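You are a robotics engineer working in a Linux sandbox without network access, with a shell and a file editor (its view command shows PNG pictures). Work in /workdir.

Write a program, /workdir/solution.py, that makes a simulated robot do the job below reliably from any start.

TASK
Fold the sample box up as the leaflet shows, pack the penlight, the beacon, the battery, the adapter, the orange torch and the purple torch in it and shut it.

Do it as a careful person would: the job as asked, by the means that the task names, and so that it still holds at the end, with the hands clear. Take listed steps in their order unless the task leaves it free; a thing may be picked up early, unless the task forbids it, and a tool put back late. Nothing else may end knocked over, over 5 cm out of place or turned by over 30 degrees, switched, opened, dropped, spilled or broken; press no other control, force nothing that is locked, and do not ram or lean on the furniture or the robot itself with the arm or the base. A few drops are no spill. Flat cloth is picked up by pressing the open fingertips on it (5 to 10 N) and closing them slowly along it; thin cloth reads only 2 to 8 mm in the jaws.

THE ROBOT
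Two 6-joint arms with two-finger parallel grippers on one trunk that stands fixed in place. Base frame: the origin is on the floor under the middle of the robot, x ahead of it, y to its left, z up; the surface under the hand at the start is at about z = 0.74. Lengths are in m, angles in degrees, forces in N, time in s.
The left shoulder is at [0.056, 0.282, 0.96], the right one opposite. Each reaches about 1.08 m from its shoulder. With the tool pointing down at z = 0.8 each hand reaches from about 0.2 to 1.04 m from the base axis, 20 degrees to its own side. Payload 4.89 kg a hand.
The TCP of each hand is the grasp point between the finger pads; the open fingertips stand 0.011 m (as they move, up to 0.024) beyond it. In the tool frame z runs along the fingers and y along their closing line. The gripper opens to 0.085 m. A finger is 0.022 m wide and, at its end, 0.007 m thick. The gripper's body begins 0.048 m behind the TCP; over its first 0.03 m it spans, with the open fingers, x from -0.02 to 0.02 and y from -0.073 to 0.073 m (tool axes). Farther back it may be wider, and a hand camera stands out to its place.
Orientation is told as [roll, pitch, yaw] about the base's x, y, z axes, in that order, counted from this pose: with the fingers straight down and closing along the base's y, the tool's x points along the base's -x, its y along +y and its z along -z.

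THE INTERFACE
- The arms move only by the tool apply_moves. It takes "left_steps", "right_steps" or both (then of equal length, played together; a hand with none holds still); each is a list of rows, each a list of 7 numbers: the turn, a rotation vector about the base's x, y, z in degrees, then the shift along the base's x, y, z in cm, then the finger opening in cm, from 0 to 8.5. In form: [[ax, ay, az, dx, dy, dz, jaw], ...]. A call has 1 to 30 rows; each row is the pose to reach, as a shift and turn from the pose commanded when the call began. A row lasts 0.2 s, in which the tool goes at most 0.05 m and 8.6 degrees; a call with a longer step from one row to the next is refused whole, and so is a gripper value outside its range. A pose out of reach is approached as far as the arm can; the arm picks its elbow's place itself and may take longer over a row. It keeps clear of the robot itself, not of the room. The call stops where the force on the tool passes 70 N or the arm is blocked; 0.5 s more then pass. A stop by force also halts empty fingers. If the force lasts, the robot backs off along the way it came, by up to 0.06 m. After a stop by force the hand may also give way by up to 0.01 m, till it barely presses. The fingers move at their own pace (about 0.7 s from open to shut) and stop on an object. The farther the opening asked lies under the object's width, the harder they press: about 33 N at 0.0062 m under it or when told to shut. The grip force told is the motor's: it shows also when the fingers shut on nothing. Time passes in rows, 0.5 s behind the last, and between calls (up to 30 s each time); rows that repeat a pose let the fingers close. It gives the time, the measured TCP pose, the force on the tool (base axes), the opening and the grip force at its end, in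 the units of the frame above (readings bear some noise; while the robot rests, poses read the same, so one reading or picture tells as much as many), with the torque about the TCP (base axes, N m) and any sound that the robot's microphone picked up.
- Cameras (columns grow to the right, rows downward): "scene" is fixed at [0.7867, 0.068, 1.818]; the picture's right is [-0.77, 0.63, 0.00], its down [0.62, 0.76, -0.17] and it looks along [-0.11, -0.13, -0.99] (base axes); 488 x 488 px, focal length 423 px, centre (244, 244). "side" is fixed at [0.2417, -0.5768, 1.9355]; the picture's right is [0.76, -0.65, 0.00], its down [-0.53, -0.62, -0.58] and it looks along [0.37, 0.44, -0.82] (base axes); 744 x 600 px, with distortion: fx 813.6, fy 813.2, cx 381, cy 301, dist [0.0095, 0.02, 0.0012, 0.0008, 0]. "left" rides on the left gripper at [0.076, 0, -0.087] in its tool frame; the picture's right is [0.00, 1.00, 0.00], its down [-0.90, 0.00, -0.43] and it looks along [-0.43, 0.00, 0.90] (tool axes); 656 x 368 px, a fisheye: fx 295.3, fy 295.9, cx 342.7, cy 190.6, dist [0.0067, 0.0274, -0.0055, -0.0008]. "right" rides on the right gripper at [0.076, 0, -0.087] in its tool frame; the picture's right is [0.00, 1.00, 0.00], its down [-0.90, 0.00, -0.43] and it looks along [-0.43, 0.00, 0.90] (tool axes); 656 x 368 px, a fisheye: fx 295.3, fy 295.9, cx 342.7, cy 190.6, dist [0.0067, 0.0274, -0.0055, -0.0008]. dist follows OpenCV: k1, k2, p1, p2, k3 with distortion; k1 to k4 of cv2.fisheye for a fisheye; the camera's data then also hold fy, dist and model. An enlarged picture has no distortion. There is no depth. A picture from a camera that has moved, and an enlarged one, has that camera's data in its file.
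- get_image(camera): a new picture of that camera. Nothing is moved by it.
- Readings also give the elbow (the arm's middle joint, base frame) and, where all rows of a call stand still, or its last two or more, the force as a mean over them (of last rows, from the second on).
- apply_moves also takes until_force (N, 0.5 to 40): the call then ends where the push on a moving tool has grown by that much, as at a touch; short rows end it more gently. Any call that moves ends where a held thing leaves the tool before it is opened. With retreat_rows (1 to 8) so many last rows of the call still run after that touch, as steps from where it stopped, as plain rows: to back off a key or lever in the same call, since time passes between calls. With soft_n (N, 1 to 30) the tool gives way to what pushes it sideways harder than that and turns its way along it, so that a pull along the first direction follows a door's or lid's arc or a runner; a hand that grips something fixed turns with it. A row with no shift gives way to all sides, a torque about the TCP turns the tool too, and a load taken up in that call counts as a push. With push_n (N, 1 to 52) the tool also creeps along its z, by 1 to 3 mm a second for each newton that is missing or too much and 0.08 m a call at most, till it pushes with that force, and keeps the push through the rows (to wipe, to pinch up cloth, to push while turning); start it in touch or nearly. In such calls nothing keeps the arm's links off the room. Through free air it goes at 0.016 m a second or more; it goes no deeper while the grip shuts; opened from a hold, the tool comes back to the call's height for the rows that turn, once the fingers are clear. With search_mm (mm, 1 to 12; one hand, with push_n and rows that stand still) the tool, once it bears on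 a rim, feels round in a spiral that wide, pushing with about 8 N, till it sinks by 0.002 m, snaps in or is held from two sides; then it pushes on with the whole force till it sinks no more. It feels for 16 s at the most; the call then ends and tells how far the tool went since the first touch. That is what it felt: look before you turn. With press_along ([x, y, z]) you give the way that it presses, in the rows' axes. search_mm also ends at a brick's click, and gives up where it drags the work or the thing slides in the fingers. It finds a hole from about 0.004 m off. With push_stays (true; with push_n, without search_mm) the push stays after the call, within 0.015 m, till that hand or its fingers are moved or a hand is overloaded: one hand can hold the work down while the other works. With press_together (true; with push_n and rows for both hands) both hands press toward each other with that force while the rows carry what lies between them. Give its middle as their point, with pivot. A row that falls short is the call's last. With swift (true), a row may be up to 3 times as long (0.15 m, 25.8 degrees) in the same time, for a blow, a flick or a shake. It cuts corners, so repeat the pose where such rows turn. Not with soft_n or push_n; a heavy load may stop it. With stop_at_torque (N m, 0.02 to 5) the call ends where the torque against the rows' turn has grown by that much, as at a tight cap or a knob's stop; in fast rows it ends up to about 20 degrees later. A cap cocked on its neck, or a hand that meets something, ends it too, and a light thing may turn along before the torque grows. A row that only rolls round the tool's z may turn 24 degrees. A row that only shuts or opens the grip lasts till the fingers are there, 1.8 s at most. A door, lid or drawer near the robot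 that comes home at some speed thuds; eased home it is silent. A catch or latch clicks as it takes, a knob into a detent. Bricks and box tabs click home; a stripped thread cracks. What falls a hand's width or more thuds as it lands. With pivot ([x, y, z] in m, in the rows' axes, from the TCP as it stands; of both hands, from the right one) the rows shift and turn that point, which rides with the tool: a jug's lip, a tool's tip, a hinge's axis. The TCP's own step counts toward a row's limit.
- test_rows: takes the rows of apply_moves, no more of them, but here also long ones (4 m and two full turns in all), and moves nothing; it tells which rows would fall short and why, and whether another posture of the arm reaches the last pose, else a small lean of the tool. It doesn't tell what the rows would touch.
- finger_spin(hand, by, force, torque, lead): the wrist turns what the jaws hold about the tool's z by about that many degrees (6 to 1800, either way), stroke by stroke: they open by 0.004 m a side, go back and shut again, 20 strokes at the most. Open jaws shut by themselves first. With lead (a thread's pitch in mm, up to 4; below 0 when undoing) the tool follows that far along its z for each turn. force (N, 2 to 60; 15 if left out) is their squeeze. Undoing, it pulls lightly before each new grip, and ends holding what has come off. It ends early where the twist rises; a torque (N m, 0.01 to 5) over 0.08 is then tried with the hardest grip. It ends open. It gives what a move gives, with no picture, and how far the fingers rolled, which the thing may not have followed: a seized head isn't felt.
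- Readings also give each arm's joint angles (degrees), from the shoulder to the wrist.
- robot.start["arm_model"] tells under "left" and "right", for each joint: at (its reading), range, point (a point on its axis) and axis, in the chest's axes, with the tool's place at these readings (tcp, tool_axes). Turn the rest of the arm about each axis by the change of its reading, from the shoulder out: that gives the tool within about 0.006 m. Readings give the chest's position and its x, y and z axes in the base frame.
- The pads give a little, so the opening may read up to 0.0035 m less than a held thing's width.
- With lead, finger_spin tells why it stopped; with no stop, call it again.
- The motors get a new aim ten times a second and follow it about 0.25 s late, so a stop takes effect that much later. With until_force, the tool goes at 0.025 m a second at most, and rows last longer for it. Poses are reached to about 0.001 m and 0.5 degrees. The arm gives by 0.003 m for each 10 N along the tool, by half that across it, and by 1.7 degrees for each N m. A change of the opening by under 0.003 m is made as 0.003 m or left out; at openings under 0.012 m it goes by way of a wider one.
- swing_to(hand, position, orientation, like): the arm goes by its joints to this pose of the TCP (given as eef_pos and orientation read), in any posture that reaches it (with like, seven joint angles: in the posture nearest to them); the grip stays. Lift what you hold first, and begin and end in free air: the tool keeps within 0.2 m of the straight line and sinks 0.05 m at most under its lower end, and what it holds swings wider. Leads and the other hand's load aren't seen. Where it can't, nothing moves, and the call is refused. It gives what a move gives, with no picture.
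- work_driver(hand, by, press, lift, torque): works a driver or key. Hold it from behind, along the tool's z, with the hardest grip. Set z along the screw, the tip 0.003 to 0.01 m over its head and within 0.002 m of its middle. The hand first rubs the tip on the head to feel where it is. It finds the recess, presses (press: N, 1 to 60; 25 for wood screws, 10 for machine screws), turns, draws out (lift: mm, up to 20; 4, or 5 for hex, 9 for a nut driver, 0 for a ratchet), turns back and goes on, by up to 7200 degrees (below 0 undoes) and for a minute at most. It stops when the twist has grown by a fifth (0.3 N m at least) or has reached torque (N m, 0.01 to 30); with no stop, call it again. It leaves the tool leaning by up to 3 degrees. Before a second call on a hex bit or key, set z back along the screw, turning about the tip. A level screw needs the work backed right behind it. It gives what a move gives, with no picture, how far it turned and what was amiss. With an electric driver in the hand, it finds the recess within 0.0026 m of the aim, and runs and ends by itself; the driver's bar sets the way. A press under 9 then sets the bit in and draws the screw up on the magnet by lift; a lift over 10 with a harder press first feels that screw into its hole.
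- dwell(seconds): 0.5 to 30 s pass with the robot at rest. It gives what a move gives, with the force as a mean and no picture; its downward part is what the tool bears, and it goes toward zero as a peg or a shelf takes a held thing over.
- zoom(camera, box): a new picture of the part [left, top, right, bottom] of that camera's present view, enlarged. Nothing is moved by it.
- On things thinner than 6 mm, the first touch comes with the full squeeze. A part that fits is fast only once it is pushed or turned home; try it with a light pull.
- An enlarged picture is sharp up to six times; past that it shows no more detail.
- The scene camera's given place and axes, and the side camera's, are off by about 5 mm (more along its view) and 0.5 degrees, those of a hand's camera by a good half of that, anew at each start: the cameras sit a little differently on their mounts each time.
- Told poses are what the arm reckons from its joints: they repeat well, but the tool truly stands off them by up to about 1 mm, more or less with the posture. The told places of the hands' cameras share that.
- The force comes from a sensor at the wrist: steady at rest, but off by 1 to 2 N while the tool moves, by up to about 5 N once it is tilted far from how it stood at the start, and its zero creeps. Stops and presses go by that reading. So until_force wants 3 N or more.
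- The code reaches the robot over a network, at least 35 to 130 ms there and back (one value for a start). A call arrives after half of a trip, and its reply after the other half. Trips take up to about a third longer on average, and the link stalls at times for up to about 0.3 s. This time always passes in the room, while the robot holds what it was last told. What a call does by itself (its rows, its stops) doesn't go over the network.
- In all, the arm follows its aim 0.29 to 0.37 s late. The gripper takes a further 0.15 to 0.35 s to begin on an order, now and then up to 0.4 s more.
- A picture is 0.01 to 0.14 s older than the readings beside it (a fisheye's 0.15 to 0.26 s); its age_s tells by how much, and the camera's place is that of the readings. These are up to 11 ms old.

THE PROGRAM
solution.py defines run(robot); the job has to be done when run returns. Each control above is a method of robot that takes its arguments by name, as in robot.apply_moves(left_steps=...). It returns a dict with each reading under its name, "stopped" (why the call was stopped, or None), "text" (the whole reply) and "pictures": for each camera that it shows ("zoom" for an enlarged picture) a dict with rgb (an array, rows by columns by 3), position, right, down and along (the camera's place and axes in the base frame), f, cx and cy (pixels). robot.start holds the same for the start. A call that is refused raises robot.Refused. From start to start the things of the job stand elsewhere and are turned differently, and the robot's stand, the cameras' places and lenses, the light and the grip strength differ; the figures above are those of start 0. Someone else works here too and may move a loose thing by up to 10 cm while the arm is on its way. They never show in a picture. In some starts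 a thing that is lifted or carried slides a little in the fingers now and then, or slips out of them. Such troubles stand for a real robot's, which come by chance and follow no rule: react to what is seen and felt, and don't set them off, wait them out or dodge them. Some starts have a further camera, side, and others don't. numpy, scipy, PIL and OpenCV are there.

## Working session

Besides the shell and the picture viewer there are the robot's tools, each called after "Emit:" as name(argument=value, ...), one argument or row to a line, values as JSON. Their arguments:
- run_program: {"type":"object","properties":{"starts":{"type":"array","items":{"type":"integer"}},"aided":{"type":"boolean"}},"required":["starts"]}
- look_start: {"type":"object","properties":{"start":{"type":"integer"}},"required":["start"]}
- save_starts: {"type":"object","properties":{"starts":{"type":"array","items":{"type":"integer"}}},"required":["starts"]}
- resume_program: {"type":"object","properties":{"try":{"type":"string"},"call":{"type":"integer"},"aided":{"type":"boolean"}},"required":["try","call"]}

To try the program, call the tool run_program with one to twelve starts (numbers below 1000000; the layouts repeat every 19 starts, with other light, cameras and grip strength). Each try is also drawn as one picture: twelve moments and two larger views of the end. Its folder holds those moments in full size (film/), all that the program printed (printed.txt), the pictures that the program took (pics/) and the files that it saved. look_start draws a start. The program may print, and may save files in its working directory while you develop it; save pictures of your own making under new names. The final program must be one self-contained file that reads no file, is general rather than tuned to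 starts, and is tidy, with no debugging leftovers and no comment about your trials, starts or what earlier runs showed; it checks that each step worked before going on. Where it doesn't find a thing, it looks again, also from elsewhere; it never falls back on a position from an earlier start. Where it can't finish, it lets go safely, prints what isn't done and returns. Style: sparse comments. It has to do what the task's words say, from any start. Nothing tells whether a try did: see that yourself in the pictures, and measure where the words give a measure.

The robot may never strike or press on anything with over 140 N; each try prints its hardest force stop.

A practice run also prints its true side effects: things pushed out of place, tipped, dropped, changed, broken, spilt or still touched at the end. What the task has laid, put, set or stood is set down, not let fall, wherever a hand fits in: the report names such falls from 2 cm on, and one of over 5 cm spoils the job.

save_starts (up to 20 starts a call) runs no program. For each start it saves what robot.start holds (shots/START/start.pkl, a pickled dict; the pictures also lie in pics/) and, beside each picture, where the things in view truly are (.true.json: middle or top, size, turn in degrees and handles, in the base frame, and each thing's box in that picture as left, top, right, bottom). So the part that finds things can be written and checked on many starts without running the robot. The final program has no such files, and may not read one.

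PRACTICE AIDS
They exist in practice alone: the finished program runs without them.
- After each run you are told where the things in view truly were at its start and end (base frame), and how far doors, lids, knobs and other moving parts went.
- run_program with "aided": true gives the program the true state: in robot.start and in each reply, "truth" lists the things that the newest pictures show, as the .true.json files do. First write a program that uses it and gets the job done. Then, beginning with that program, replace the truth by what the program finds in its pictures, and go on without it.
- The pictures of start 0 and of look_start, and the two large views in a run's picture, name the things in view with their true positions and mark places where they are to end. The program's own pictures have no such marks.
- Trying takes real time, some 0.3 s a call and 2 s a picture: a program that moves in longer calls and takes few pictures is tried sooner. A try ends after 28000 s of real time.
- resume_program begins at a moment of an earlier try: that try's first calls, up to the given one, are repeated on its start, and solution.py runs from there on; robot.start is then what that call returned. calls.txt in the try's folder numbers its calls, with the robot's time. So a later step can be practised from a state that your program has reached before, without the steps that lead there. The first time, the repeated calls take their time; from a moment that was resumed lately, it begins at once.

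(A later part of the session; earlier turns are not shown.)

```bash
cd /workdir/dev; cat a_geo.py b_vis.py c_items.py
```

```text
"""Fold the sample box as its leaflet shows, pack the six samples and shut it."""
from collections import namedtuple

import cv2
import numpy as np
from scipy.ndimage import maximum_filter1d
from scipy.spatial.distance import cdist
from scipy.spatial.transform import Rotation

HANDS = ('left', 'right')
TABLE = 0.74
CARD = 0.003
UP = np.array([0.0, 0.0, 1.0])
FINGERS_DOWN = np.diag([-1.0, 1.0, -1.0])

# Box frame: origin under the middle of the base, y towards the lid, x away from the robot.
SIDE_X, EAR_Y, WALL_Y, WALL = 0.0865, 0.088, 0.0916, 0.049
LID_Y, LID, WING_X, FLAP = 0.1405, 0.173, 0.082, 0.040
FLAP_Y, FRONT_EDGE, RIM = LID_Y + LID, -0.1925, 0.052


class Failed(Exception):
    pass


def vec(*values):
    return np.array(values, float)


def cos_sin(degrees):
    return np.cos(np.radians(degrees)), np.sin(np.radians(degrees))


def turn(axis, degrees):
    return Rotation.from_rotvec(vec(*axis) * np.radians(degrees)).as_matrix()


def make_panels():
    """name -> (parent, a point of its crease, the way out from the crease, outline), lying flat."""
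    def both(*half):
        return list(half) + [(-x, y) for x, y in half[::-1]]

    panels = {
        'base': (None, None, None, both((SIDE_X, -WALL_Y), (SIDE_X, WALL_Y))),
        'front': ('base', (0, -WALL_Y), (0, -1), both((0.087, -WALL_Y), (0.087, -0.1406))),
        'top': ('front', (0, -0.1406), (0, -1), both((0.083, -0.1406), (0.083, -0.1475))),
        'inner': ('top', (0, -0.1475), (0, -1), both(
            (0.083, -0.1475), (0.080, FRONT_EDGE), (0.065, FRONT_EDGE), (0.064, -0.196),
            (0.030, -0.196), (0.029, FRONT_EDGE))),
        'back': ('base', (0, WALL_Y), (0, 1), both((0.0855, WALL_Y), (0.0855, LID_Y))),
        'lid': ('back', (0, LID_Y), (0, 1), both((WING_X, LID_Y), (WING_X, FLAP_Y))),
        'flap': ('lid', (0, FLAP_Y), (0, 1), both((0.076, FLAP_Y), (0.065, FLAP_Y + FLAP))),
    }
    for s, where in ((-1, 'near '), (1, 'far ')):
        def mirrored(*outline):
            return [(s * x, y) for x, y in outline]

        edge = SIDE_X + WALL
        panels[where + 'side'] = ('base', (s * SIDE_X, 0), (s, 0), mirrored(
            (SIDE_X, -EAR_Y), (edge, -EAR_Y), (edge, EAR_Y), (SIDE_X, EAR_Y)))
        for way, name, end in ((-1, 'front ear', 0.1465), (1, 'back ear', 0.143)):
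            panels[where + name] = (where + 'side', (0, way * EAR_Y), (0, way), mirrored(
                (0.0885, way * EAR_Y), (0.134, way * EAR_Y), (0.134, way * (end - 0.02)),
                (0.124, way * end), (0.0885, way * end)))
        panels[where + 'wing'] = ('lid', (s * WING_X, 0), (s, 0), mirrored(
            (WING_X, 0.1465), (0.0907, 0.148), (0.099, 0.1535), (0.107, 0.1625), (0.114, 0.1745),
            (0.122, 0.1925), (0.122, 0.292), (WING_X, 0.306)))
    return panels


PANELS = make_panels()


def placements(folds):
    """name -> (rotation, shift) that take a panel from its flat place to its folded one."""
    placed = {}
    for name, (parent, crease, out, _) in PANELS.items():
        if parent is None:
            placed[name] = np.eye(3), np.zeros(3)
            continue
        pivot, bend = vec(*crease, CARD / 2), turn((out[1], -out[0], 0), folds.get(name, 0))
        rotation, shift = placed[parent]
        placed[name] = rotation @ bend, shift + rotation @ (pivot - bend @ pivot)
    return placed


def outline_samples():
    """Points round both faces of each panel, with the outline's direction at each."""
    names, points, tangents, faces = [], [], [], []
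    for name, (*_, outline) in PANELS.items():
        for z in (0, CARD):
            corners = np.array([(x, y, z) for x, y in outline])
            first = len(points)
            for a, b in zip(corners, np.roll(corners, -1, 0)):
                count = int(np.linalg.norm(b - a) / 0.004) + 1
                points += [a + (b - a) * k / count for k in range(count)]
                tangents += [(b - a) / np.linalg.norm(b - a)] * count
            names += [name] * (len(points) - first)
            faces.append(slice(first, len(points)))
    return np.array(names), np.array(points), np.array(tangents), faces


OWNER, OUTLINE, TANGENT, FACES = outline_samples()
MEMBERS = {name: np.flatnonzero(OWNER == name) for name in PANELS}


class Box:
    """Where the box lies and how far each crease is folded."""

    def __init__(self, x, y, yaw, folds):
        self.pose, self.folds = vec(x, y, yaw), dict(folds)
        c, s = cos_sin(yaw)
        self.handed = 1 if c > 0 else -1
        self.origin = vec(x, y, TABLE)
        self.axes = np.array([(c * self.handed, s * self.handed, 0), (-s, c, 0), UP]).T

    def world(self, point):
        return self.origin + np.asarray(point, float) @ self.axes.T

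    def local(self, point):
        return (np.asarray(point, float) - self.origin) @ self.axes

    def tool(self, yaw=0, lean_y=0, lean_x=0):
        """Fingers down, closing along y at yaw 0, the gripper's body leaning towards +y and +x."""
        rotation = turn((0, 1, 0), lean_x) @ turn((1, 0, 0), -lean_y) @ turn(UP, yaw)
        return self.axes @ rotation @ FINGERS_DOWN @ np.diag([1, self.handed, 1])

    def folded(self, flat=OUTLINE):
        points = np.empty_like(flat)
        for name, (rotation, shift) in placements(self.folds).items():
            points[MEMBERS[name]] = flat[MEMBERS[name]] @ rotation.T + shift
        return self.world(points)

    def surface(self):
        """Points spread over all panels."""
        points = self.folded()
        rings = [points[index].mean(0) * (1 - scale) + points[index] * scale
                 for index in MEMBERS.values() for scale in (1, 0.6, 0.2)]
        return np.vstack(rings)[::5]

    def with_folds(self, changes):
        return Box(*self.pose, {**self.folds, **changes})

    def shifted(self, by):
        return Box(*(self.pose + (*by, 0)), self.folds)


# Colours are log ratios less those of the table: warm is red over blue, green is green over both.
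CARD_WARM, WHITE = 0.54, (0.16, 0, 0.3)


class Camera:
    """What is learnt of a hand camera: the table's colour in it and how it sits on its mount."""

    def __init__(self):
        self.table, self.mount = None, np.zeros(6)


class View:
    def __init__(self, picture, camera):
        self.data, self.camera = picture, camera
        self.axes = np.array([picture['right'], picture['down'], picture['along']], float)
        self.position = np.array(picture['position'], float)
        log = np.log(cv2.GaussianBlur(picture['rgb'].astype(np.float32), (0, 0), 0.8) + 4)
        red, green, blue = cv2.split(log)
        self.colour = np.dstack([red - blue, green - (red + blue) / 2, (red + green + blue) / 3])
        self.size = self.colour.shape[:2]
        if camera.table is None:
            camera.table = self.table_colour()
        self.colour -= camera.table
        self.colour[picture['rgb'].min(-1) > 235] = WHITE
        warm, green, light = cv2.split(self.colour)
        neutral = (abs(green) < 0.09) & (light > -1.0)
        self.card = neutral & (warm > CARD_WARM * 0.6) & (warm < CARD_WARM * 1.5)
        self.table = neutral & (abs(warm) < 0.085)

    def table_colour(self):
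        """The bluest colour that covers much of the work area."""
        grid = np.mgrid[0.5:1:0.005, -0.5:0.4:0.005].reshape(2, -1).T
        seen = self.sample(self.colour, self.project(np.c_[grid, np.full(len(grid), TABLE)]))
        seen = seen[seen[:, 2] > np.log(60)]
        counts, edges = np.histogram(seen[:, 0], np.arange(-1, 1, 0.04))
        warm = edges[np.argmax(counts > 0.3 * counts.max())] + 0.03
        return np.median(seen[abs(seen[:, 0] - warm) < 0.07], 0)

    def project(self, points, mount=None):
        mount = self.camera.mount if mount is None else mount
        ray = ((points - self.position) @ self.axes.T - mount[:3]) @ Rotation.from_rotvec(mount[3:]).as_matrix()
        radius = np.hypot(ray[..., 0], ray[..., 1]) + 1e-9
        angle = np.minimum(np.arctan2(radius, ray[..., 2]), 1.5)
        scale = angle * np.polyval([*self.data['dist'][::-1], 1], angle ** 2) / radius
        return np.stack([self.data['cx'] + self.data['f'] * scale * ray[..., 0],
                         self.data['cy'] + self.data['fy'] * scale * ray[..., 1]], -1)

    @staticmethod
    def sample(image, pixels):
        """The image's values at these pixels, 0 outside it."""
        flat = pixels.reshape(-1, 2).astype(np.float32)
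        padded = np.resize(flat, (len(flat) // 1000 + 1, 1000, 2))
        values = cv2.remap(image.astype(np.float32), padded, None, cv2.INTER_LINEAR)
        return values.reshape(-1, *image.shape[2:])[:len(flat)].reshape(*pixels.shape[:-1], *image.shape[2:])

    def plan(self, image, corner, shape, cell, height):
        """The image as seen from straight above on a level plane; rows run along x."""
        cells = np.moveaxis(np.indices(shape), 0, -1) * cell + corner
        return self.sample(image, self.project(np.dstack([cells, np.full(shape, TABLE + height)])))

    def silhouette(self, box, zoom=1):
        pixels = (self.project(box.folded()) + 0.5) * zoom - 0.5
        fixed = np.round(pixels * 8).astype(np.int32)
        mask = np.zeros(np.multiply(self.size, zoom), np.uint8)
        for under, over in zip(FACES[::2], FACES[1::2]):
            a, b = fixed[under], fixed[over]
            for shape in (a, b, *np.stack([a, b, np.roll(b, -1, 0), np.roll(a, -1, 0)], 1)):
                cv2.fillPoly(mask, [shape], 1, shift=3)
        return mask

    def mismatch(self, box):
        inside = self.silhouette(box) > 0
        return (inside & self.table).sum() + (~inside & self.card).sum()

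    def edges(self, box, reach):
        """Pair the box's silhouette with the card's edge against the table, up to reach pixels off."""
        pixels = self.project(box.folded())
        along = self.project(box.folded(OUTLINE + TANGENT * 0.001)) - pixels
        normal = along[:, ::-1] * (1, -1) / (np.linalg.norm(along, axis=1, keepdims=True) + 1e-9)
        mask = self.silhouette(box, 3)

        def covered(offset):
            return self.sample(mask, (pixels + normal * offset + 0.5) * 3 - 0.5) > 0.5

        normal *= np.where(covered(0.7), -1, 1)[:, None]
        index = np.flatnonzero(~covered(0.7) & ~covered(5) & covered(-0.7) & covered(-5))
        steps = np.arange(-reach - 4, reach + 4.1, 0.5)
        probes = pixels[index, None] + normal[index, None] * steps[:, None]
        card, table = self.sample(self.card, probes), self.sample(self.table, probes)
        warm = self.sample(self.colour[..., 0], probes) - CARD_WARM / 2
        here, after = warm[:, 8:-8], warm[:, 9:-7]
        crossing = (here > 0) & (after <= 0) & (card[:, :-16] > 0.5) & (table[:, 16:] > 0.5)
        offsets = np.where(crossing, steps[8:-8] + 0.5 * here / np.maximum(here - after, 1e-6), np.inf)
        offset = offsets[np.arange(len(index)), np.argmin(abs(offsets), 1)]
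        found = np.isfinite(offset)
        contradicted = ~found & ((table[:, 0] > 0.5) | (card[:, -1] > 0.5))
        kept = index[found]
        return kept, normal[kept], pixels[kept] + normal[kept] * offset[found, None], contradicted.sum()


def search_box(views, folds, yaws):
    """The place and turn at which the box's footprint best covers the card in these views."""
    cell, corner, shape, half = 0.004, vec(0.0, -0.9), (350, 450), 80
    evidence = sum(view.plan(view.card * 1.0 - view.table, corner, shape, cell, 0.01) for view in views)
    evidence = np.clip(evidence, -1, 1).astype(np.float32)
    best = (-np.inf, None)
    for yaw in yaws:
        points = Box(0, 0, yaw, folds).folded()[:, :2]
        middle = (points.min(0) + points.max(0)) / 2
        inside = np.zeros((2 * half + 1, 2 * half + 1), np.uint8)
        for face in FACES:
            cv2.fillPoly(inside, [np.round((points[face] - middle)[:, ::-1] / cell + half).astype(np.int32)], 1)
        pattern = 2.0 * inside - cv2.dilate(inside, np.ones((11, 11)))
        scores = cv2.matchTemplate(evidence, pattern.astype(np.float32), cv2.TM_CCORR)
        at = np.unravel_index(scores.argmax(), scores.shape)
        if scores[at] > best[0]:
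            best = scores[at], Box(*(corner + (np.add(at, half)) * cell - middle), yaw, folds)
    return best[1]


def fit_box(views, box, loose=(), calibrate=False, slack=0.03):
    """Refine the box's pose, its loose creases and, if asked, the cameras' mounts; None if it won't fit."""
    cameras = list(dict.fromkeys(view.camera for view in views)) if calibrate else []
    prior = np.r_[box.pose, [box.folds.get(name, 0) for name in loose], np.zeros(6 * len(cameras))]
    spread = np.r_[slack, slack, 8, [10] * len(loose), ([0.003] * 3 + [0.005] * 3) * len(cameras)]

    def unpack(state):
        values = prior + state * spread
        mounts = dict(zip(cameras, values[3 + len(loose):].reshape(-1, 6)))
        return Box(*values[:3], {**box.folds, **dict(zip(loose, values[3:]))}), mounts

    def misfit(state):
        guess, mounts = unpack(state)
        points = guess.folded()
        return np.concatenate([((view.project(points[index], mounts.get(view.camera)) - edge) * normal).sum(1)
                               for view, (index, normal, edge, _) in zip(views, pairs)])

    state, fitted, unit = np.zeros(len(prior)), box, np.eye(len(prior))
    for reach in (24, 12, 6, 3):
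        pairs = [view.edges(fitted, reach) for view in views]
        slopes = np.array([misfit(state + step * 0.01) - misfit(state - step * 0.01) for step in unit]).T * 50
        for _ in range(4):
            residual = misfit(state)
            weights = 0.25 / (1 + (residual * 4 / reach) ** 2)
            knowledge = slopes.T * weights @ slopes + unit
            state = state - np.linalg.solve(knowledge, slopes.T * weights @ residual + state)
        fitted, mounts = unpack(state)
        for camera, mount in mounts.items():
            camera.mount = mount
    matched, contradicted = sum(len(pair[0]) for pair in pairs), sum(pair[3] for pair in pairs)
    own = 3 + len(loose)
    error = np.sqrt(np.diag(np.linalg.inv(knowledge[:own, :own])))[:3] * spread[:3]
    fit_box.info = (matched, contradicted, error * (1e3, 1e3, 1), np.sqrt(np.mean(residual ** 2)), pairs) #DBG
    sure = matched > 5 * contradicted and max(error[:2]) < 0.0015 and error[2] < 0.8
    return fitted if sure else None


# patch: length and width of the coloured part; width: in the jaws; slot: x, y and tool yaw in the box
Kind = namedtuple('Kind', 'patch height width slot')
KINDS = {
    'penlight': Kind((0.115, 0.019), 0.018, 0.019, (0.0, 0.064, 0)),
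    'beacon': Kind((0.042, 0.042), 0.026, 0.044, (0.010, -0.053, 90)),
    'battery': Kind((0.046, 0.026), 0.017, 0.026, (0.047, -0.016, 0)),
    'adapter': Kind((0.044, 0.034), 0.022, 0.034, (-0.034, -0.020, 0)),
    'orange torch': Kind((0.063, 0.032), 0.026, 0.025, (-0.037, 0.025, 0)),
    'purple torch': Kind((0.063, 0.032), 0.026, 0.025, (0.037, 0.025, 0)),
}
TORCH_HEAD, CLEAR_SIGHT = 0.02, 0.005
# axis points to the narrower end; doubt is how far the patch's size is off, slant allowed for
Sighting = namedtuple('Sighting', 'centre axis slant doubt')


def disc(cells):
    return cv2.getStructuringElement(cv2.MORPH_ELLIPSE, (2 * cells + 1, 2 * cells + 1))


def item_masks(colour):
    warm, green, light = cv2.split(colour)
    masks = {
        'penlight': (warm < -0.45) & (abs(green) < 0.14) & (light < 0.15),
        'beacon': (warm > 0.6) & (green < -0.22),
        'orange torch': (warm > 0.95) & (green > -0.12) & (green < 0.2),
        'purple torch': (abs(warm + 0.1) < 0.3) & (green < -0.19),
        'battery': (abs(warm) < 0.35) & (green > 0.15),
        'adapter': (abs(warm - WHITE[0]) < 0.09) & (abs(green) < 0.07) & (light > 0.1),
    }
    masks = {name: (mask & (light > -1.5)).astype(np.uint8) for name, mask in masks.items()}
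    white = cv2.morphologyEx(masks['adapter'], cv2.MORPH_OPEN, disc(1))
    levers = cv2.dilate(masks['orange torch'] | masks['purple torch'], disc(5))
    label = cv2.morphologyEx(masks['battery'] & (1 - levers), cv2.MORPH_CLOSE, disc(4))
    label = cv2.morphologyEx(label, cv2.MORPH_OPEN, disc(3))
    _, parts = cv2.connectedComponents(white)
    cap = np.isin(parts, parts[cv2.dilate(label, disc(2)) & white > 0]) & cv2.dilate(label, disc(9))
    masks['battery'], masks['adapter'] = label | cap, white & (1 - cap)
    return masks


def measure_patch(kind, cells, eye, height):
    """A patch of colour, given as places on a level plane at that height, taken for an item."""
    drop = eye[2] - TABLE - height
    cells = cells + (eye[:2] - cells) * (kind.height / 2 - height) / drop
    centre, size, angle = cv2.minAreaRect(cells.astype(np.float32) * 1000)
    centre, size = np.divide(centre, 1000), np.divide(size, 1000) + 0.001
    axis = vec(*cos_sin(angle + 90 * (size[1] > size[0])))
    if (cells.mean(0) - centre) @ axis > 0:
        axis = -axis
    slant = np.linalg.norm(centre - eye[:2]) / drop
    excess = np.sort(size)[::-1] - kind.patch
    doubt = max(-excess.min(), excess.max() - kind.height * slant, 0)
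    measure_patch.sizes[slant] = np.sort(size)[::-1] #DBG
    return Sighting(centre, axis, slant, doubt)
measure_patch.sizes = {} #DBG


def sight_items(view, box):
    """name -> the patches that have the item's colour and about its size, and lie on the table or the box."""
    cell, height = 0.0015, 0.013
    reach = min(0.5, 1.3 * (view.position[2] - TABLE))
    corner, shape = view.position[:2] - reach, (int(2 * reach / cell),) * 2
    colour = view.plan(view.colour + (0, 0, 9), corner, shape, cell, height) - np.float32((0, 0, 9))
    ground = view.plan(view.table | view.card & (view.silhouette(box) > 0), corner, shape, cell, height)
    unseen = cv2.dilate((colour[..., 2] < -8).astype(np.uint8), disc(2))
    found = {name: [] for name in KINDS}
    for name, mask in item_masks(colour).items():
        mask = cv2.morphologyEx(cv2.morphologyEx(mask, cv2.MORPH_CLOSE, disc(3)), cv2.MORPH_OPEN, disc(2))
        for contour in cv2.findContours(mask, cv2.RETR_EXTERNAL, cv2.CHAIN_APPROX_NONE)[0]:
            if len(contour) < 30:
                continue
            patch = cv2.fillPoly(np.zeros_like(mask), [contour], 1)
            sighting = measure_patch(KINDS[name], np.argwhere(patch) * cell + corner, view.position, height)
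            if sighting.doubt < 0.014 and sighting.slant < 1.2 and not (unseen & patch).any():
                rim = cv2.dilate(patch, disc(9)) > cv2.dilate(patch, disc(5))
                if ground[rim].mean() > 0.55:
                    found[name].append(sighting)
    return found


def spine(name, sighting):
    """Points along the item's middle line; the item lies within half its width of them."""
    length = KINDS[name].patch[0] + 0.03 * (name == 'adapter') - KINDS[name].patch[1]
    return sighting.centre + np.linspace(-0.5, 0.5, 9)[:, None] * length * sighting.axis
```

```bash
cd /workdir/dev; cat d_arm.py e_bench.py
```

```text
Pose = namedtuple('Pose', 'position rotation jaw')
PAD = 0.011


def finger_reach(jaw):
    """How far the fingertips stand beyond the TCP."""
    return 0.0102 + 0.013 * np.sqrt(max(0, 1 - (jaw / 0.085) ** 2))


def tip_pose(point, rotation, jaw=0):
    return Pose(point - rotation[:, 2] * finger_reach(jaw), rotation, jaw)


def raised(pose, by):
    return pose._replace(position=pose.position + UP * by)


def attitude(pose):
    return Rotation.from_matrix(pose.rotation @ FINGERS_DOWN).as_rotvec()


def turn_between(a, b):
    return np.degrees(np.linalg.norm(attitude(b) - attitude(a)))


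def blend(a, b, share):
    """Turns go by way of the fingers-down pose, which keeps the wrist off its limits."""
    rotation = Rotation.from_rotvec(attitude(a) * (1 - share) + attitude(b) * share).as_matrix()
    return Pose(a.position * (1 - share) + b.position * share, rotation @ FINGERS_DOWN, b.jaw)


def hand_points(pose, load):
    """Points on the underside of the fingers, what they hold, the knuckles, the body and the camera."""
    half, reach = pose.jaw / 2, finger_reach(pose.jaw)
    levels = ((0, max(PAD, load), half + 0.007, reach), (0, 0.018, half + 0.028, -0.02),
              (0, 0.04, 0.055, -0.06), (0.076, 0.02, 0.02, -0.07))
    points = [(x + a * dx, b * dy, z) for x, dx, dy, z in levels
              for a in (-1, -0.5, 0, 0.5, 1) for b in (-1, 0, 1)]
    return pose.position + np.array(points) @ pose.rotation.T


def overlap(pose, obstacles, margin, load=0):
    """How far the hand has to rise to be above the obstacle points that come within margin of it."""
    hand = hand_points(pose, load)
    near = cdist(hand[:, :2], obstacles[:, :2]) < margin
    return np.where(near, obstacles[:, 2] - hand[:, 2:], -1).max()


class Arm:
    def __init__(self, robot, side):
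        self.robot, self.side, self.camera, self.clicks = robot, side, Camera(), 0
        self.outward = 1 if side == 'left' else -1
        self.shoulder = vec(0.06, 0.42 * self.outward, 0.96)
        self.read(robot.start)
        self.aim = Pose(self.position, self.rotation, min(self.opening, 0.085))

    def read(self, reply):
        self.position, self.force = vec(*reply[self.side + '_eef_pos']), vec(*reply[self.side + '_contact_force'])
        self.rotation = Rotation.from_euler('xyz', reply[self.side + '_orientation'], True).as_matrix() @ FINGERS_DOWN
        self.opening = reply[self.side + '_opening']
        self.tip = self.position + self.rotation[:, 2] * finger_reach(self.opening)
        self.clicks += reply.get('text', '').partition('heard')[2].partition('\n')[0].count('click')

    def spare_reach(self, pose):
        along = pose.rotation[:, 2]
        wrist = pose.position - 0.242 * along - self.shoulder
        bearing = np.arctan2(wrist[1], wrist[0]) + self.outward * np.arcsin(0.133 / np.hypot(*wrist[:2]))
        ahead = vec(np.cos(bearing), np.sin(bearing), 0)
        link = np.cross(np.cross(ahead, UP), along)
        wrist -= 0.1 * link / np.linalg.norm(link) * np.sign(link @ ahead)
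        return 0.817 - np.hypot(wrist @ ahead, wrist[2])

    def reachable(self, pose):
        """The pose, leant towards the shoulder if it is out of reach otherwise."""
        axis = np.cross(pose.position - self.shoulder, UP)
        for degrees in range(0, 31, 2):
            leant = pose._replace(rotation=turn(axis / np.linalg.norm(axis), degrees) @ pose.rotation)
            if self.spare_reach(leant) > 0.005:
                break
        return leant

    def sync(self, loaded=False):
        """Take the measured pose for the commanded one, less what the arm gives under its load."""
        along = self.rotation[:, 2]
        give = 0.00015 * (self.force + along * (self.force @ along)) * loaded
        self.aim = Pose(self.position - give, self.rotation, self.aim.jaw)

    def steps(self, rows):
        return {self.side + '_steps': [
            [*Rotation.from_matrix(row.rotation @ self.aim.rotation.T).as_rotvec(degrees=True).tolist(),
             *((row.position - self.aim.position) * 100).tolist(), float(row.jaw * 100)] for row in rows]}

    def send(self, rows, **how):
        return self.arrive(rows, self.robot.apply_moves(**self.steps(rows), **how), how)

    def arrive(self, rows, reply, how=()):
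        """Take in the reply to these rows; gives why they were cut short, if they were."""
        self.read(reply)
        self.aim, stopped = rows[-1], reply['stopped']
        if not stopped and 'push_n' not in how and np.linalg.norm(self.position - self.aim.position) > 0.015:
            stopped = 'it fell short'
        if stopped or 'push_n' in how:
            self.sync(loaded=not stopped)
        return stopped

    def move(self, *poses, step=0.045, rest=0, **how):
        """Go through the poses; True if a touch that was asked for ended it."""
        rows = []
        for a, b in zip((self.aim, *poses), poses):
            count = int(max(np.linalg.norm(b.position - a.position) / step, turn_between(a, b) / 8.4)) + 1
            rows += [blend(a, b, (k + 1) / count) for k in range(count)]
        rows += rows[-1:] * rest
        for first in range(0, len(rows), 30):
            batch = rows[first:first + 30]
            stopped = self.send(batch, **how)
            if not stopped:
                continue
            if 'held thing' in stopped:
                reached = np.argmin([np.linalg.norm(row.position - self.position) for row in batch])
                return self.move(*rows[first + reached:], step=step, **how)
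            if 'until_force' in how and 'as was asked' in stopped:
                return True
            raise Failed(f'the {self.side} arm stopped: {stopped}')
        return False

    def touch(self, pose, force=4, step=0.004):
        return self.move(pose, step=step, until_force=force)

    def press(self, force, way, *poses, **how):
        self.move(*poses or [self.aim], rest=0 if poses else 4, push_n=force, press_along=way.tolist(), **how)

    def withdraw(self, *poses, step=0.015):
        """Move out of a loaded touch into free air."""
        self.move(*poses, step=step, rest=1)
        self.sync()

    def set_jaw(self, jaw):
        self.move(self.aim._replace(jaw=min(jaw, 0.085)), rest=1)

    def wait(self, seconds):
        self.read(self.robot.dwell(seconds=seconds))

    def look(self):
        self.wait(0.5)
        return View(self.robot.get_image(camera=self.side)['pictures'][self.side], self.camera)


def move_together(one, its_rows, other, other_rows):
    reply = one.robot.apply_moves(**one.steps(its_rows), **other.steps(other_rows))
    stops = one.arrive(its_rows, reply), other.arrive(other_rows, reply)
    if any(stops):
        raise Failed(f'the arms stopped: {stops[0] or stops[1]}')


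MAP_CORNER, MAP_SHAPE, MAP_CELL = vec(0.3, -0.8), (225, 375), 0.004
SIDES, WINGS = ('near side', 'far side'), ('near wing', 'far wing')
EARS = ('near front ear', 'far front ear', 'near back ear', 'far back ear')
LID_UP = {'back': 40, 'lid': 1, 'flap': 46, 'near wing': 93, 'far wing': 93}


class Bench:
    """The two arms, and what is known of the box, the items and the bare table."""

    def __init__(self, robot):
        self.robot, self.arms = robot, [Arm(robot, side) for side in HANDS]
        self.box, self.items, self.bare = None, {}, np.zeros(MAP_SHAPE, bool)

    @property
    def front(self):
        return self.arms[self.box.handed > 0]

    @property
    def back(self):
        return self.arms[self.box.handed < 0]

    def other(self, arm):
        return self.arms[arm is self.arms[0]]

    def at(self, point, tool, jaw=0):
        return tip_pose(self.box.world(point), tool, jaw)

    def offset(self, pose, by):
        return pose._replace(position=pose.position + self.box.axes @ by)

    def expect(self, folds):
        self.box = self.box.with_folds(folds)

    def way(self, arm):
        """The side of the box, along its y, that this arm works from."""
        return -1 if arm is self.front else 1

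    def corners(self, start, end, loaded):
        """The way from start to end: on the robot's side of the leaflet and, with a load, round the raised lid."""
        ends = self.box.local([start, end])
        x, y, _ = ends[ends[:, 1].argmax()]
        if loaded and self.box.folds.get('back', 0) > 15 and ends[:, 1].min() < 0.09 < y:
            beside = -0.13 if x < -0.09 else 0.13
            return self.box.world([(beside, min(y, 0.36), 0), (beside, 0.04, 0)])[::1 if y == ends[0, 1] else -1]
        off_blank = (abs(ends[:, :2] - (0, 0.05)) > (0.17, 0.37)).any()
        if off_blank and np.linalg.norm((end - start)[:2]) > 0.1:
            return np.minimum([start, end], (self.box.pose[0] + 0.1, np.inf, np.inf))
        return []

    def route(self, arm, goal, loaded):
        """Poses on the way to the goal, which keep to this arm's side of the other hand."""
        corners = np.array([arm.aim.position, *self.corners(arm.aim.position, goal.position, loaded), goal.position])
        run = np.r_[0, np.cumsum(np.linalg.norm(np.diff(corners[:, :2], axis=0), axis=1) + 1e-6)]
        count = int(max(run[-1] / 0.035, turn_between(arm.aim, goal) / 8)) + 1
        path, way = [blend(arm.aim, goal, k / count) for k in range(count + 1)], self.way(arm)
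        for k, pose in enumerate(path[1:-1], 1):
            pose.position[:2] = [np.interp(run[-1] * k / count, run, corners[:, i]) for i in (0, 1)]
            x, y, _ = (pose.position - self.other(arm).tip) @ self.box.axes
            if abs(x) < 0.125:
                path[k] = self.offset(pose, (0, way * max(0, 0.1 - way * y), 0))
        return path

    def travel(self, arm, goal, load=0):
        """Go up, across and down; load is the half length of what the hand holds."""
        path, obstacles, margin = self.route(arm, goal, load > 0), self.box.surface(), 0.023 if load else 0.015
        heights = [pose.position[2] + max(overlap(pose, obstacles, 0.025, load) + margin, 0) for pose in path]
        heights = np.maximum(maximum_filter1d(heights, 3), TABLE + 0.075)
        arm.move(*(arm.reachable(raised(pose, height - pose.position[2])) for pose, height in zip(path, heights)), goal)

    def hover(self, arm, point, yaw=0):
        self.travel(arm, arm.reachable(self.at(point, self.box.tool(yaw))))

    def park(self, arm):
        point = (-0.02, -0.30, 0.18) if arm is self.front else (-0.02, 0.40, 0.24)
        if np.linalg.norm(self.box.local(arm.tip) - point) > 0.04:
            self.hover(arm, point)

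    def note(self, views):
        """Map the bare table and keep the best sighting of each item in these views."""
        seen = [sight_items(view, self.box) for view in views]
        for name in KINDS:
            sightings = [sighting for found in seen for sighting in found[name]
                         if sighting.doubt < CLEAR_SIGHT or name not in self.items]
            if sightings:
                self.items[name] = min(sightings, key=lambda sighting: sighting.doubt + 0.004 * sighting.slant)
        for view in views:
            self.bare |= view.plan(view.table, MAP_CORNER, MAP_SHAPE, MAP_CELL, 0) > 0.5

    def locate(self, *arms, unknown=(), slack=0.03):
        """Fit the box to new views; the unknown creases may be at any angle. Gives the views."""
        for _ in range(3):
            views, box = [arm.look() for arm in arms], self.box
            for name in unknown:
                box = min((box.with_folds({name: angle}) for angle in (box.folds.get(name, 0), *range(0, 101, 10))),
                          key=lambda guess: sum(view.mismatch(guess) for view in views))
            loose = [name for name, angle in box.folds.items() if angle not in (0, 90) or name in unknown]
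            box = (fit_box(views, box, loose, slack=slack)
                   or fit_box(views, search_box(views, box.folds, box.pose[2] + np.arange(-45, 46, 3)), loose))
            if box:
                self.box = box
                return views
            for arm in arms:
                arm.move(arm.reachable(raised(arm.aim, 0.05)))
        raise Failed('the box is not to be seen')

    def review(self, unknown=()):
        """Look the box and the items over from both sides."""
        for arm in self.arms:
            self.park(arm)
        self.note(self.locate(*self.arms, unknown=unknown))

    def hold(self, arm, y, force):
        """Pin the box to the table at y, leaning away from the other hand, which checks the place."""
        way, helper = self.way(arm), self.other(arm)
        for _ in range(3):
            tool = self.box.tool(-90 * way, lean_y=26 * way)
            self.travel(arm, self.at((0, y, 0.018), tool, 0.03))
            touched = arm.touch(self.at((0, y, -0.004), tool, 0.03))
            if touched:
                arm.press(force, -UP)
                eased = arm.aim._replace(position=arm.aim.position + arm.force * (0.0003, 0.0003, 0))
                arm.press(force, -UP, eased, eased, eased, push_stays=True)
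            self.hover(helper, (0.02, y - 0.13 * way, 0.14))
            self.locate(helper)
            if np.linalg.norm(self.box.local(arm.tip) - (0, y, 0.005)) < 0.009:
                return
            self.let_go(arm)
        raise Failed('the box could not be held down')

    def let_go(self, arm):
        arm.withdraw(raised(arm.aim, 0.07), step=0.02)


def find_blank(bench):
    """Find the blank, then view it from several sides to learn how the cameras sit."""
    views = [View(bench.robot.start['pictures'][arm.side], arm.camera) for arm in bench.arms]
    for x, y in ((0.6, 0.3), (0.72, 0.2), (0.5, 0.2), (0.6, 0.4)):
        bench.box = fit_box(views, search_box(views, {}, range(-180, 180, 3)), calibrate=True)
        if bench.box:
            for arm in bench.arms:
                bench.park(arm)
                views.append(arm.look())
            for arm, point, yaw in ((bench.front, (0.02, -0.02, 0.14), 0), (bench.front, (0, -0.12, 0.15), 90),
                                    (bench.back, (0, 0.27, 0.15), -90), (bench.back, (0.02, 0.18, 0.14), 0)):
                bench.hover(arm, point, yaw)
                views.append(arm.look())
            bench.box = fit_box(views, bench.box, calibrate=True)
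        if bench.box:
            return bench.note(views)
        for arm in bench.arms:
            arm.move(Pose(vec(x, y * arm.outward, TABLE + 0.3), FINGERS_DOWN, 0))
        views = [arm.look() for arm in bench.arms]
    raise Failed('the blank is not to be seen')
```

```bash
cd /workdir/dev; cat f_carry.py f_pack.py
```

```text
def nearest_item(bench, name, pose):
    """The gap between the fingertips and the nearest other item, and that item."""
    fingers = hand_points(pose, 0)[:15, :2]
    return min([(cdist(fingers, spine(other, sighting)).min() - KINDS[other].patch[1] / 2, other)
                for other, sighting in bench.items.items() if other != name], default=(1, None))


def grasp_pose(bench, name, sighting, box=None):
    """The arm that takes an item, and its open hand round it, as clear of the box and other items as may be."""
    kind, centre, axis = KINDS[name], sighting.centre, sighting.axis
    point = vec(*centre + axis * TORCH_HEAD * ('torch' in name), TABLE + 0.025)
    arm = max(bench.arms, key=lambda arm: arm.spare_reach(Pose(point, FINGERS_DOWN, 0)))
    own = np.degrees(np.arctan2(axis[1], axis[0]))
    yaws = np.arange(-90, 91, 15) if name == 'beacon' else [(own + 90 + 25 * arm.outward) % 180 - 90 - 25 * arm.outward]
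    obstacles, poses = (box or bench.box).surface(), []
    for spare in (0.024, 0.012):
        for yaw in sorted(yaws, key=abs):
            pose = arm.reachable(Pose(point, turn(UP, yaw) @ FINGERS_DOWN, kind.width + spare))
            lowest = min(hand_points(pose._replace(jaw=jaw), 0)[:, 2].min() for jaw in (pose.jaw, kind.width))
            poses.append(raised(pose, TABLE + 0.0035 - lowest))
            if overlap(poses[-1], obstacles, 0.03) < 0 and nearest_item(bench, name, poses[-1])[0] > 0.008:
                return arm, poses[-1]
    return arm, min(poses, key=lambda pose: max(overlap(pose, obstacles, 0.006), 0)
                    - min(nearest_item(bench, name, pose)[0], 0.008))


def find_item(bench, name):
    """Look until the item has been seen from close above. One that has tumbled shows another size."""
    lookouts = [(arm, x, y * arm.outward) for x in (0.56, 0.74) for y in (0.4, 0.1) for arm in bench.arms]
    known, doubtful = bench.items.pop(name, None), []
    last = known.centre if known else bench.box.pose[:2]
    for _ in range(20):
        if known:
            arm, pose = grasp_pose(bench, name, known)
            pose = Pose(vec(*known.centre, TABLE + 0.15), pose.rotation, pose.jaw)
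            pose = raised(pose, max(overlap(pose, bench.box.surface(), 0.025) + 0.015, 0))
        elif lookouts:
            arm, x, y = lookouts.pop(0)
            pose = Pose(vec(x, y, TABLE + 0.3), FINGERS_DOWN, 0.085)
        else:
            break
        bench.park(bench.other(arm))
        bench.travel(arm, arm.reachable(pose))
        seen = sight_items(arm.look(), bench.box)
        bench.items.update({other: sighting for other in seen.keys() - {name} for sighting in seen[other]
                            if sighting.doubt < 0.003 and sighting.slant < 0.8})
        best = min((sighting for sighting in seen[name]
                    if all(np.linalg.norm(sighting.centre - other.centre) > 0.02 for other in doubtful)),
                   key=lambda sighting: sighting.doubt, default=None)
        if best and known and np.linalg.norm(best.centre - known.centre) < 0.025:
            if best.doubt < CLEAR_SIGHT:
                bench.items[name] = best
                return best
            doubtful.append(best)
            best = None
        known = best
    best = min(doubtful, key=lambda sighting: np.linalg.norm(sighting.centre - last), default=None)
    if best is None or np.linalg.norm(best.centre - last) > 0.35:
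        raise Failed(f'the {name} is not to be seen')
    bench.items[name] = best
    return best


def holds(arm, name):
    return 0.012 < arm.opening < KINDS[name].width + 0.012


def pick_up(bench, name, rearrange=True):
    """Gives the arm that holds the item and its pose at the grasp."""
    for _ in range(4):
        arm, pose = grasp_pose(bench, name, find_item(bench, name))
        gap, neighbour = nearest_item(bench, name, pose)
        if rearrange and gap < 0.002 and not in_box(bench, neighbour) and relocate(bench, neighbour):
            rearrange = False
            continue
        bench.park(bench.other(arm))
        bench.travel(arm, arm.reachable(raised(pose, 0.03)))
        if not arm.touch(pose, 6) or arm.position[2] < pose.position[2] + 0.005:
            arm.set_jaw(0)
            if holds(arm, name):
                return arm, pose._replace(position=arm.aim.position)
            arm.set_jaw(pose.jaw)
        arm.withdraw(arm.reachable(raised(arm.aim, 0.05)))
    raise Failed(f'the {name} could not be picked up')


def in_box(bench, name):
    return max(abs(bench.box.local((*bench.items[name].centre, TABLE)))) < SIDE_X


def set_down(arm, name, pose, leeway=0.012):
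    """Lower the held item till it bears and let it go; it is kept if it bears too high. True if it is down."""
    for force in (4, 10):
        if holds(arm, name) and arm.position[2] > pose.position[2] + 0.004:
            arm.touch(raised(pose, -0.001), force)
    down = holds(arm, name) and arm.position[2] < pose.position[2] + leeway
    if down:
        arm.set_jaw(arm.opening + 0.009)
    arm.withdraw(arm.reachable(raised(arm.aim, 0.06)), step=0.025)
    return down


def carried(grasp, start, end, degrees):
    """The hand's pose once it has taken an item's centre from start to end and turned it."""
    spin = turn(UP, degrees)
    return Pose((*end, 0) + spin @ (grasp.position - (*start, 0)), spin @ grasp.rotation, 0)


def put_on_table(bench, arm, name, pose, leeway=0.012):
    if not holds(arm, name):
        return False
    bench.travel(arm, arm.reachable(raised(pose._replace(jaw=0), 0.03)), KINDS[name].patch[0] / 2)
    return set_down(arm, name, pose._replace(jaw=0), leeway)


def relocate(bench, name, shift=np.zeros(2)):
    """Move an item to where it is out of the way; False if there is no such place."""
    if not free_place(bench, name, shift):
        return False
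    arm, grasp = pick_up(bench, name, rearrange=False)
    place, degrees = free_place(bench, name, shift) or (bench.items[name], 0)
    if put_on_table(bench, arm, name, carried(grasp, bench.items[name].centre, place.centre, degrees)):
        bench.items[name] = place
    else:
        put_on_table(bench, arm, name, grasp, leeway=1)
    return True


def in_reach(bench, box, margin):
    spots = ((bench.front, 0.152, -0.005, 0.06), (bench.front, 0.135, -0.12, 0.07), (bench.back, 0.135, 0.11, 0.07),
             (bench.back, 0.138, 0.215, 0.06), (bench.back, 0.01, -0.053, 0.09), (bench.back, 0.047, -0.016, 0.09))
    return all(arm.spare_reach(tip_pose(box.world(spot), box.tool())) > margin for arm, *spot in spots)


def plan_slide(bench):
    """The least shift that brings all work on the blank into reach and keeps its base on the table."""
    if in_reach(bench, bench.box, 0.006):
        return np.zeros(2)
    edge = MAP_CORNER[0] + MAP_CELL * np.argmax(bench.bare.sum(1) > 50)
    footing = [(-SIDE_X, -WALL_Y, 0), (-SIDE_X, WALL_Y, 0), (-0.03, 0.25, 0)]
    for shift in sorted(np.mgrid[-0.2:0.001:0.01, -0.2:0.201:0.01].reshape(2, -1).T, key=np.linalg.norm):
        box = bench.box.shifted(shift)
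        if box.world(footing)[:, 0].min() > edge + 0.005 and in_reach(bench, box, 0.016):
            return shift
    raise Failed('the blank lies out of reach')


def to_cells(points):
    """Map cells, as an index."""
    cells = np.round((np.asarray(points)[..., :2] - MAP_CORNER) / MAP_CELL).astype(np.int32)
    return tuple(np.clip(cells, 0, np.subtract(MAP_SHAPE, 1)).T)


def room_map(free):
    return cv2.distanceTransform(free.astype(np.uint8), cv2.DIST_L2, 5) * MAP_CELL


def room_to_work(box, shift):
    """A map of the distance from where the blank lies and will slide, and where fingers will stand beside it."""
    spots = [(-0.008, 0.008, -0.225, -0.19), (-0.008, 0.008, 0.35, 0.385)]
    spots += [(s * a, s * b, c, d) for s in (-1, 1) for a, b, c, d in ((0.13, 0.165, -0.07, 0.003),
                                                                       (0.12, 0.152, 0.207, 0.283))]
    shapes = [box.shifted(shift).world([(a, c, 0), (b, c, 0), (b, d, 0), (a, d, 0)]) for a, b, c, d in spots]
    for share in np.linspace(0, 1, 8):
        outline = box.shifted(shift * share).world(OUTLINE)
        shapes += [outline[face] for face in FACES[::2]]
    free = np.ones(MAP_SHAPE, np.uint8)
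    for shape in shapes:
        cv2.fillPoly(free, [np.c_[to_cells(shape)[::-1]]], 0)
    return room_map(free)


def well_placed(bench, name, sighting, shift, room, margin):
    """Out of the way of the folding, and to be picked up with an upright hand once the lid is up."""
    if room[to_cells(spine(name, sighting))].min() < KINDS[name].patch[1] / 2 + margin:
        return False
    box = bench.box.shifted(shift).with_folds(LID_UP)
    arm, pose = grasp_pose(bench, name, sighting, box)
    return (arm.spare_reach(pose._replace(rotation=FINGERS_DOWN)) > 2 * margin - 0.033
            and overlap(pose, box.surface(), margin + 0.01) < 0)


def free_place(bench, name, shift):
    """A place for the item on the bare table, near to where it lies and with room all round, and the turn to it."""
    bare, now, room = bench.bare.astype(np.uint8), bench.items[name], room_to_work(bench.box, shift)
    for other in sorted(bench.items, key=lambda other: other != name):
        line = np.c_[to_cells(spine(other, bench.items[other]))[::-1]]
        cv2.polylines(bare, [line], False, int(other == name), 13 if other == name else int(KINDS[other].width / MAP_CELL))
    space, (arm, grasp), options = room_map(bare), grasp_pose(bench, name, now), []
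    for degrees in (0, -45, 45, -90, 90):
        axis = turn(UP, degrees)[:2, :2] @ now.axis
        for spot in np.argwhere(np.minimum(space, room)[::3, ::3] > 0.025) * 3 * MAP_CELL + MAP_CORNER:
            place = now._replace(centre=spot, axis=axis)
            clearance = space[to_cells(spine(name, place))].min() - KINDS[name].patch[1] / 2
            if clearance > 0.022:
                cost = np.linalg.norm(spot - now.centre) + abs(degrees) / 900 - 8 * min(clearance, 0.04)
                options.append((cost, degrees, place))
    options.sort(key=lambda option: option[0])
    for margin in (0.018, 0.011):
        for _, degrees, place in options:
            goal = carried(grasp, now.centre, place.centre, degrees)
            if (arm.spare_reach(goal) > 0.02 and abs(attitude(goal)[2]) < 2.2
                    and well_placed(bench, name, place, shift, room, margin)):
                return place, degrees
    return None


def slide_blank(bench, shift):
    """Drag the blank under two fingertips that stand abreast."""
    arm, heading = bench.front, np.degrees(np.arctan2(shift[1], shift[0]))
    tool = turn(UP, (heading + 90) % 180 - 90) @ FINGERS_DOWN
    bench.park(bench.back)
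    bench.travel(arm, arm.reachable(bench.at((0, 0.06, 0.018), tool, 0.05)))
    arm.touch(raised(arm.aim, -0.022))
    arm.press(15, -UP)
    goal = arm.aim._replace(position=arm.aim.position + (*shift * 1.1, 0))
    arm.press(15, -UP, goal, step=0.008)
    bench.let_go(arm)
    bench.box = bench.box.shifted(shift)


def make_room(bench):
    """Slide the blank into reach, and move the items that would be in the way or out of reach."""
    for name in KINDS:
        if name not in bench.items:
            find_item(bench, name)
    for _ in range(12):
        shift = plan_slide(bench)
        room = room_to_work(bench.box, shift)
        awkward = [name for name, sighting in bench.items.items()
                   if not well_placed(bench, name, sighting, shift, room, 0.008)]
        if not any(relocate(bench, name, shift) for name in awkward):
            if not shift.any():
                return
            slide_blank(bench, shift)
        bench.review()
    raise Failed('there is no room to fold the blank')


FLOOR_CELL = 0.0015
FLOOR = np.moveaxis(np.mgrid[-56:57, -56:57, 2:3][..., 0], 0, -1) * FLOOR_CELL


def survey_box(bench, arm):
    """The items that are seen in the box, and a map of what is taken of its floor."""
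    bench.park(bench.other(arm))
    taken, seen = np.ones(FLOOR.shape[:2], bool), set()
    for x, y in ((0.03, -0.03), (0.09, 0.02)):
        bench.hover(arm, (x, y, 0.16))
        view, = bench.locate(arm)
        floor = bench.box.world(FLOOR)
        taken &= view.sample(view.card, view.project(floor)) < 0.5
        for name, mask in item_masks(view.sample(view.colour, view.project(floor + UP * 0.012))).items():
            if mask.sum() * FLOOR_CELL ** 2 > 0.3 * np.prod(KINDS[name].patch):
                seen.add(name)
    survey_box.taken = taken #DBG
    return seen, taken


def footprint(name, x, y, yaw):
    """The floor cells that an item and the opened fingers round it need."""
    kind = KINDS[name]
    along, across = np.moveaxis(abs((FLOOR - (x, y, 0)) @ turn(UP, yaw)), -1, 0)[:2]
    if name == 'beacon':
        body = np.hypot(along, across) < kind.width / 2 + 0.002
    else:
        body = (along < kind.patch[0] / 2 + 0.002) & (across < kind.patch[1] / 2 + 0.002)
    prongs = (name == 'adapter') & (along < 0.038) & (across < 0.009)
    fingers = (abs(along - TORCH_HEAD * ('torch' in name)) < PAD) & (across < kind.width / 2 + 0.011)
    return (body | prongs | fingers).astype(np.float32)


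def choose_slot(name, taken, later):
    """The item's own slot or, where something lies there, the nearest one that leaves room for the later items."""
    kind, options = KINDS[name], []
    claims = taken + 0.2 * sum(footprint(other, *KINDS[other].slot) for other in later)
    detour = np.linalg.norm(FLOOR[..., :2] - kind.slot[:2], axis=-1)
    for yaw in (0, 90):
        along, across = np.moveaxis(abs(FLOOR @ turn(UP, yaw)), -1, 0)[:2]
        fits = (along < 0.076 - kind.patch[0] / 2 - 0.016 * (name == 'adapter')) & (across < 0.055 - kind.width / 2)
        fits |= (detour < 0.003) & (yaw == kind.slot[2])
        clash = cv2.filter2D(claims.astype(np.float32), -1, footprint(name, 0, 0, yaw), borderType=cv2.BORDER_CONSTANT)
        cost = np.where(fits, clash + 2500 * np.minimum(detour, 0.02) + 200 * detour + 20 * (yaw != kind.slot[2]), np.inf)
        options.append((cost.min(), *FLOOR.reshape(-1, 3)[cost.argmin(), :2], yaw))
    return min(options)[1:]


def put_in_box(bench, name, slot, leeway):
    """Gives the arm that carried the item. What can't be set down in its slot is put back."""
    kind, (x, y, yaw) = KINDS[name], slot
    arm, grasp = pick_up(bench, name)
    offset = vec(*bench.items[name].centre, TABLE + kind.height / 2) - grasp.position
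    ahead, _, below = offset @ grasp.rotation

    def goal():
        tool = bench.box.tool(-yaw * bench.way(arm))
        return Pose(bench.box.world((x, y, CARD + kind.height / 2 + below)) - tool[:, 0] * ahead, tool, 0)

    bench.travel(arm, arm.reachable(raised(goal(), 0.08)), kind.patch[0] / 2)
    if holds(arm, name):
        bench.locate(*bench.arms)
        bench.travel(arm, raised(goal(), 0.03), kind.patch[0] / 2)
        if set_down(arm, name, goal(), leeway):
            bench.items[name] = bench.items[name]._replace(centre=goal().position[:2])
        else:
            put_on_table(bench, arm, name, grasp, leeway=1)
    return arm


def pack(bench):
    arm, tries = bench.front, dict.fromkeys(KINDS, 0)
    while True:
        packed, taken = survey_box(bench, arm)
        missing = [name for name in KINDS if name not in packed]
        if not missing:
            return
        name = missing[0]
        tries[name] += 1
        if tries[name] > 5:
            raise Failed(f'the {name} would not go into the box')
        headroom = WALL - CARD - KINDS[name].height
        arm = put_in_box(bench, name, choose_slot(name, taken, missing[1:]), 0.012 if tries[name] < 3 else headroom)
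```

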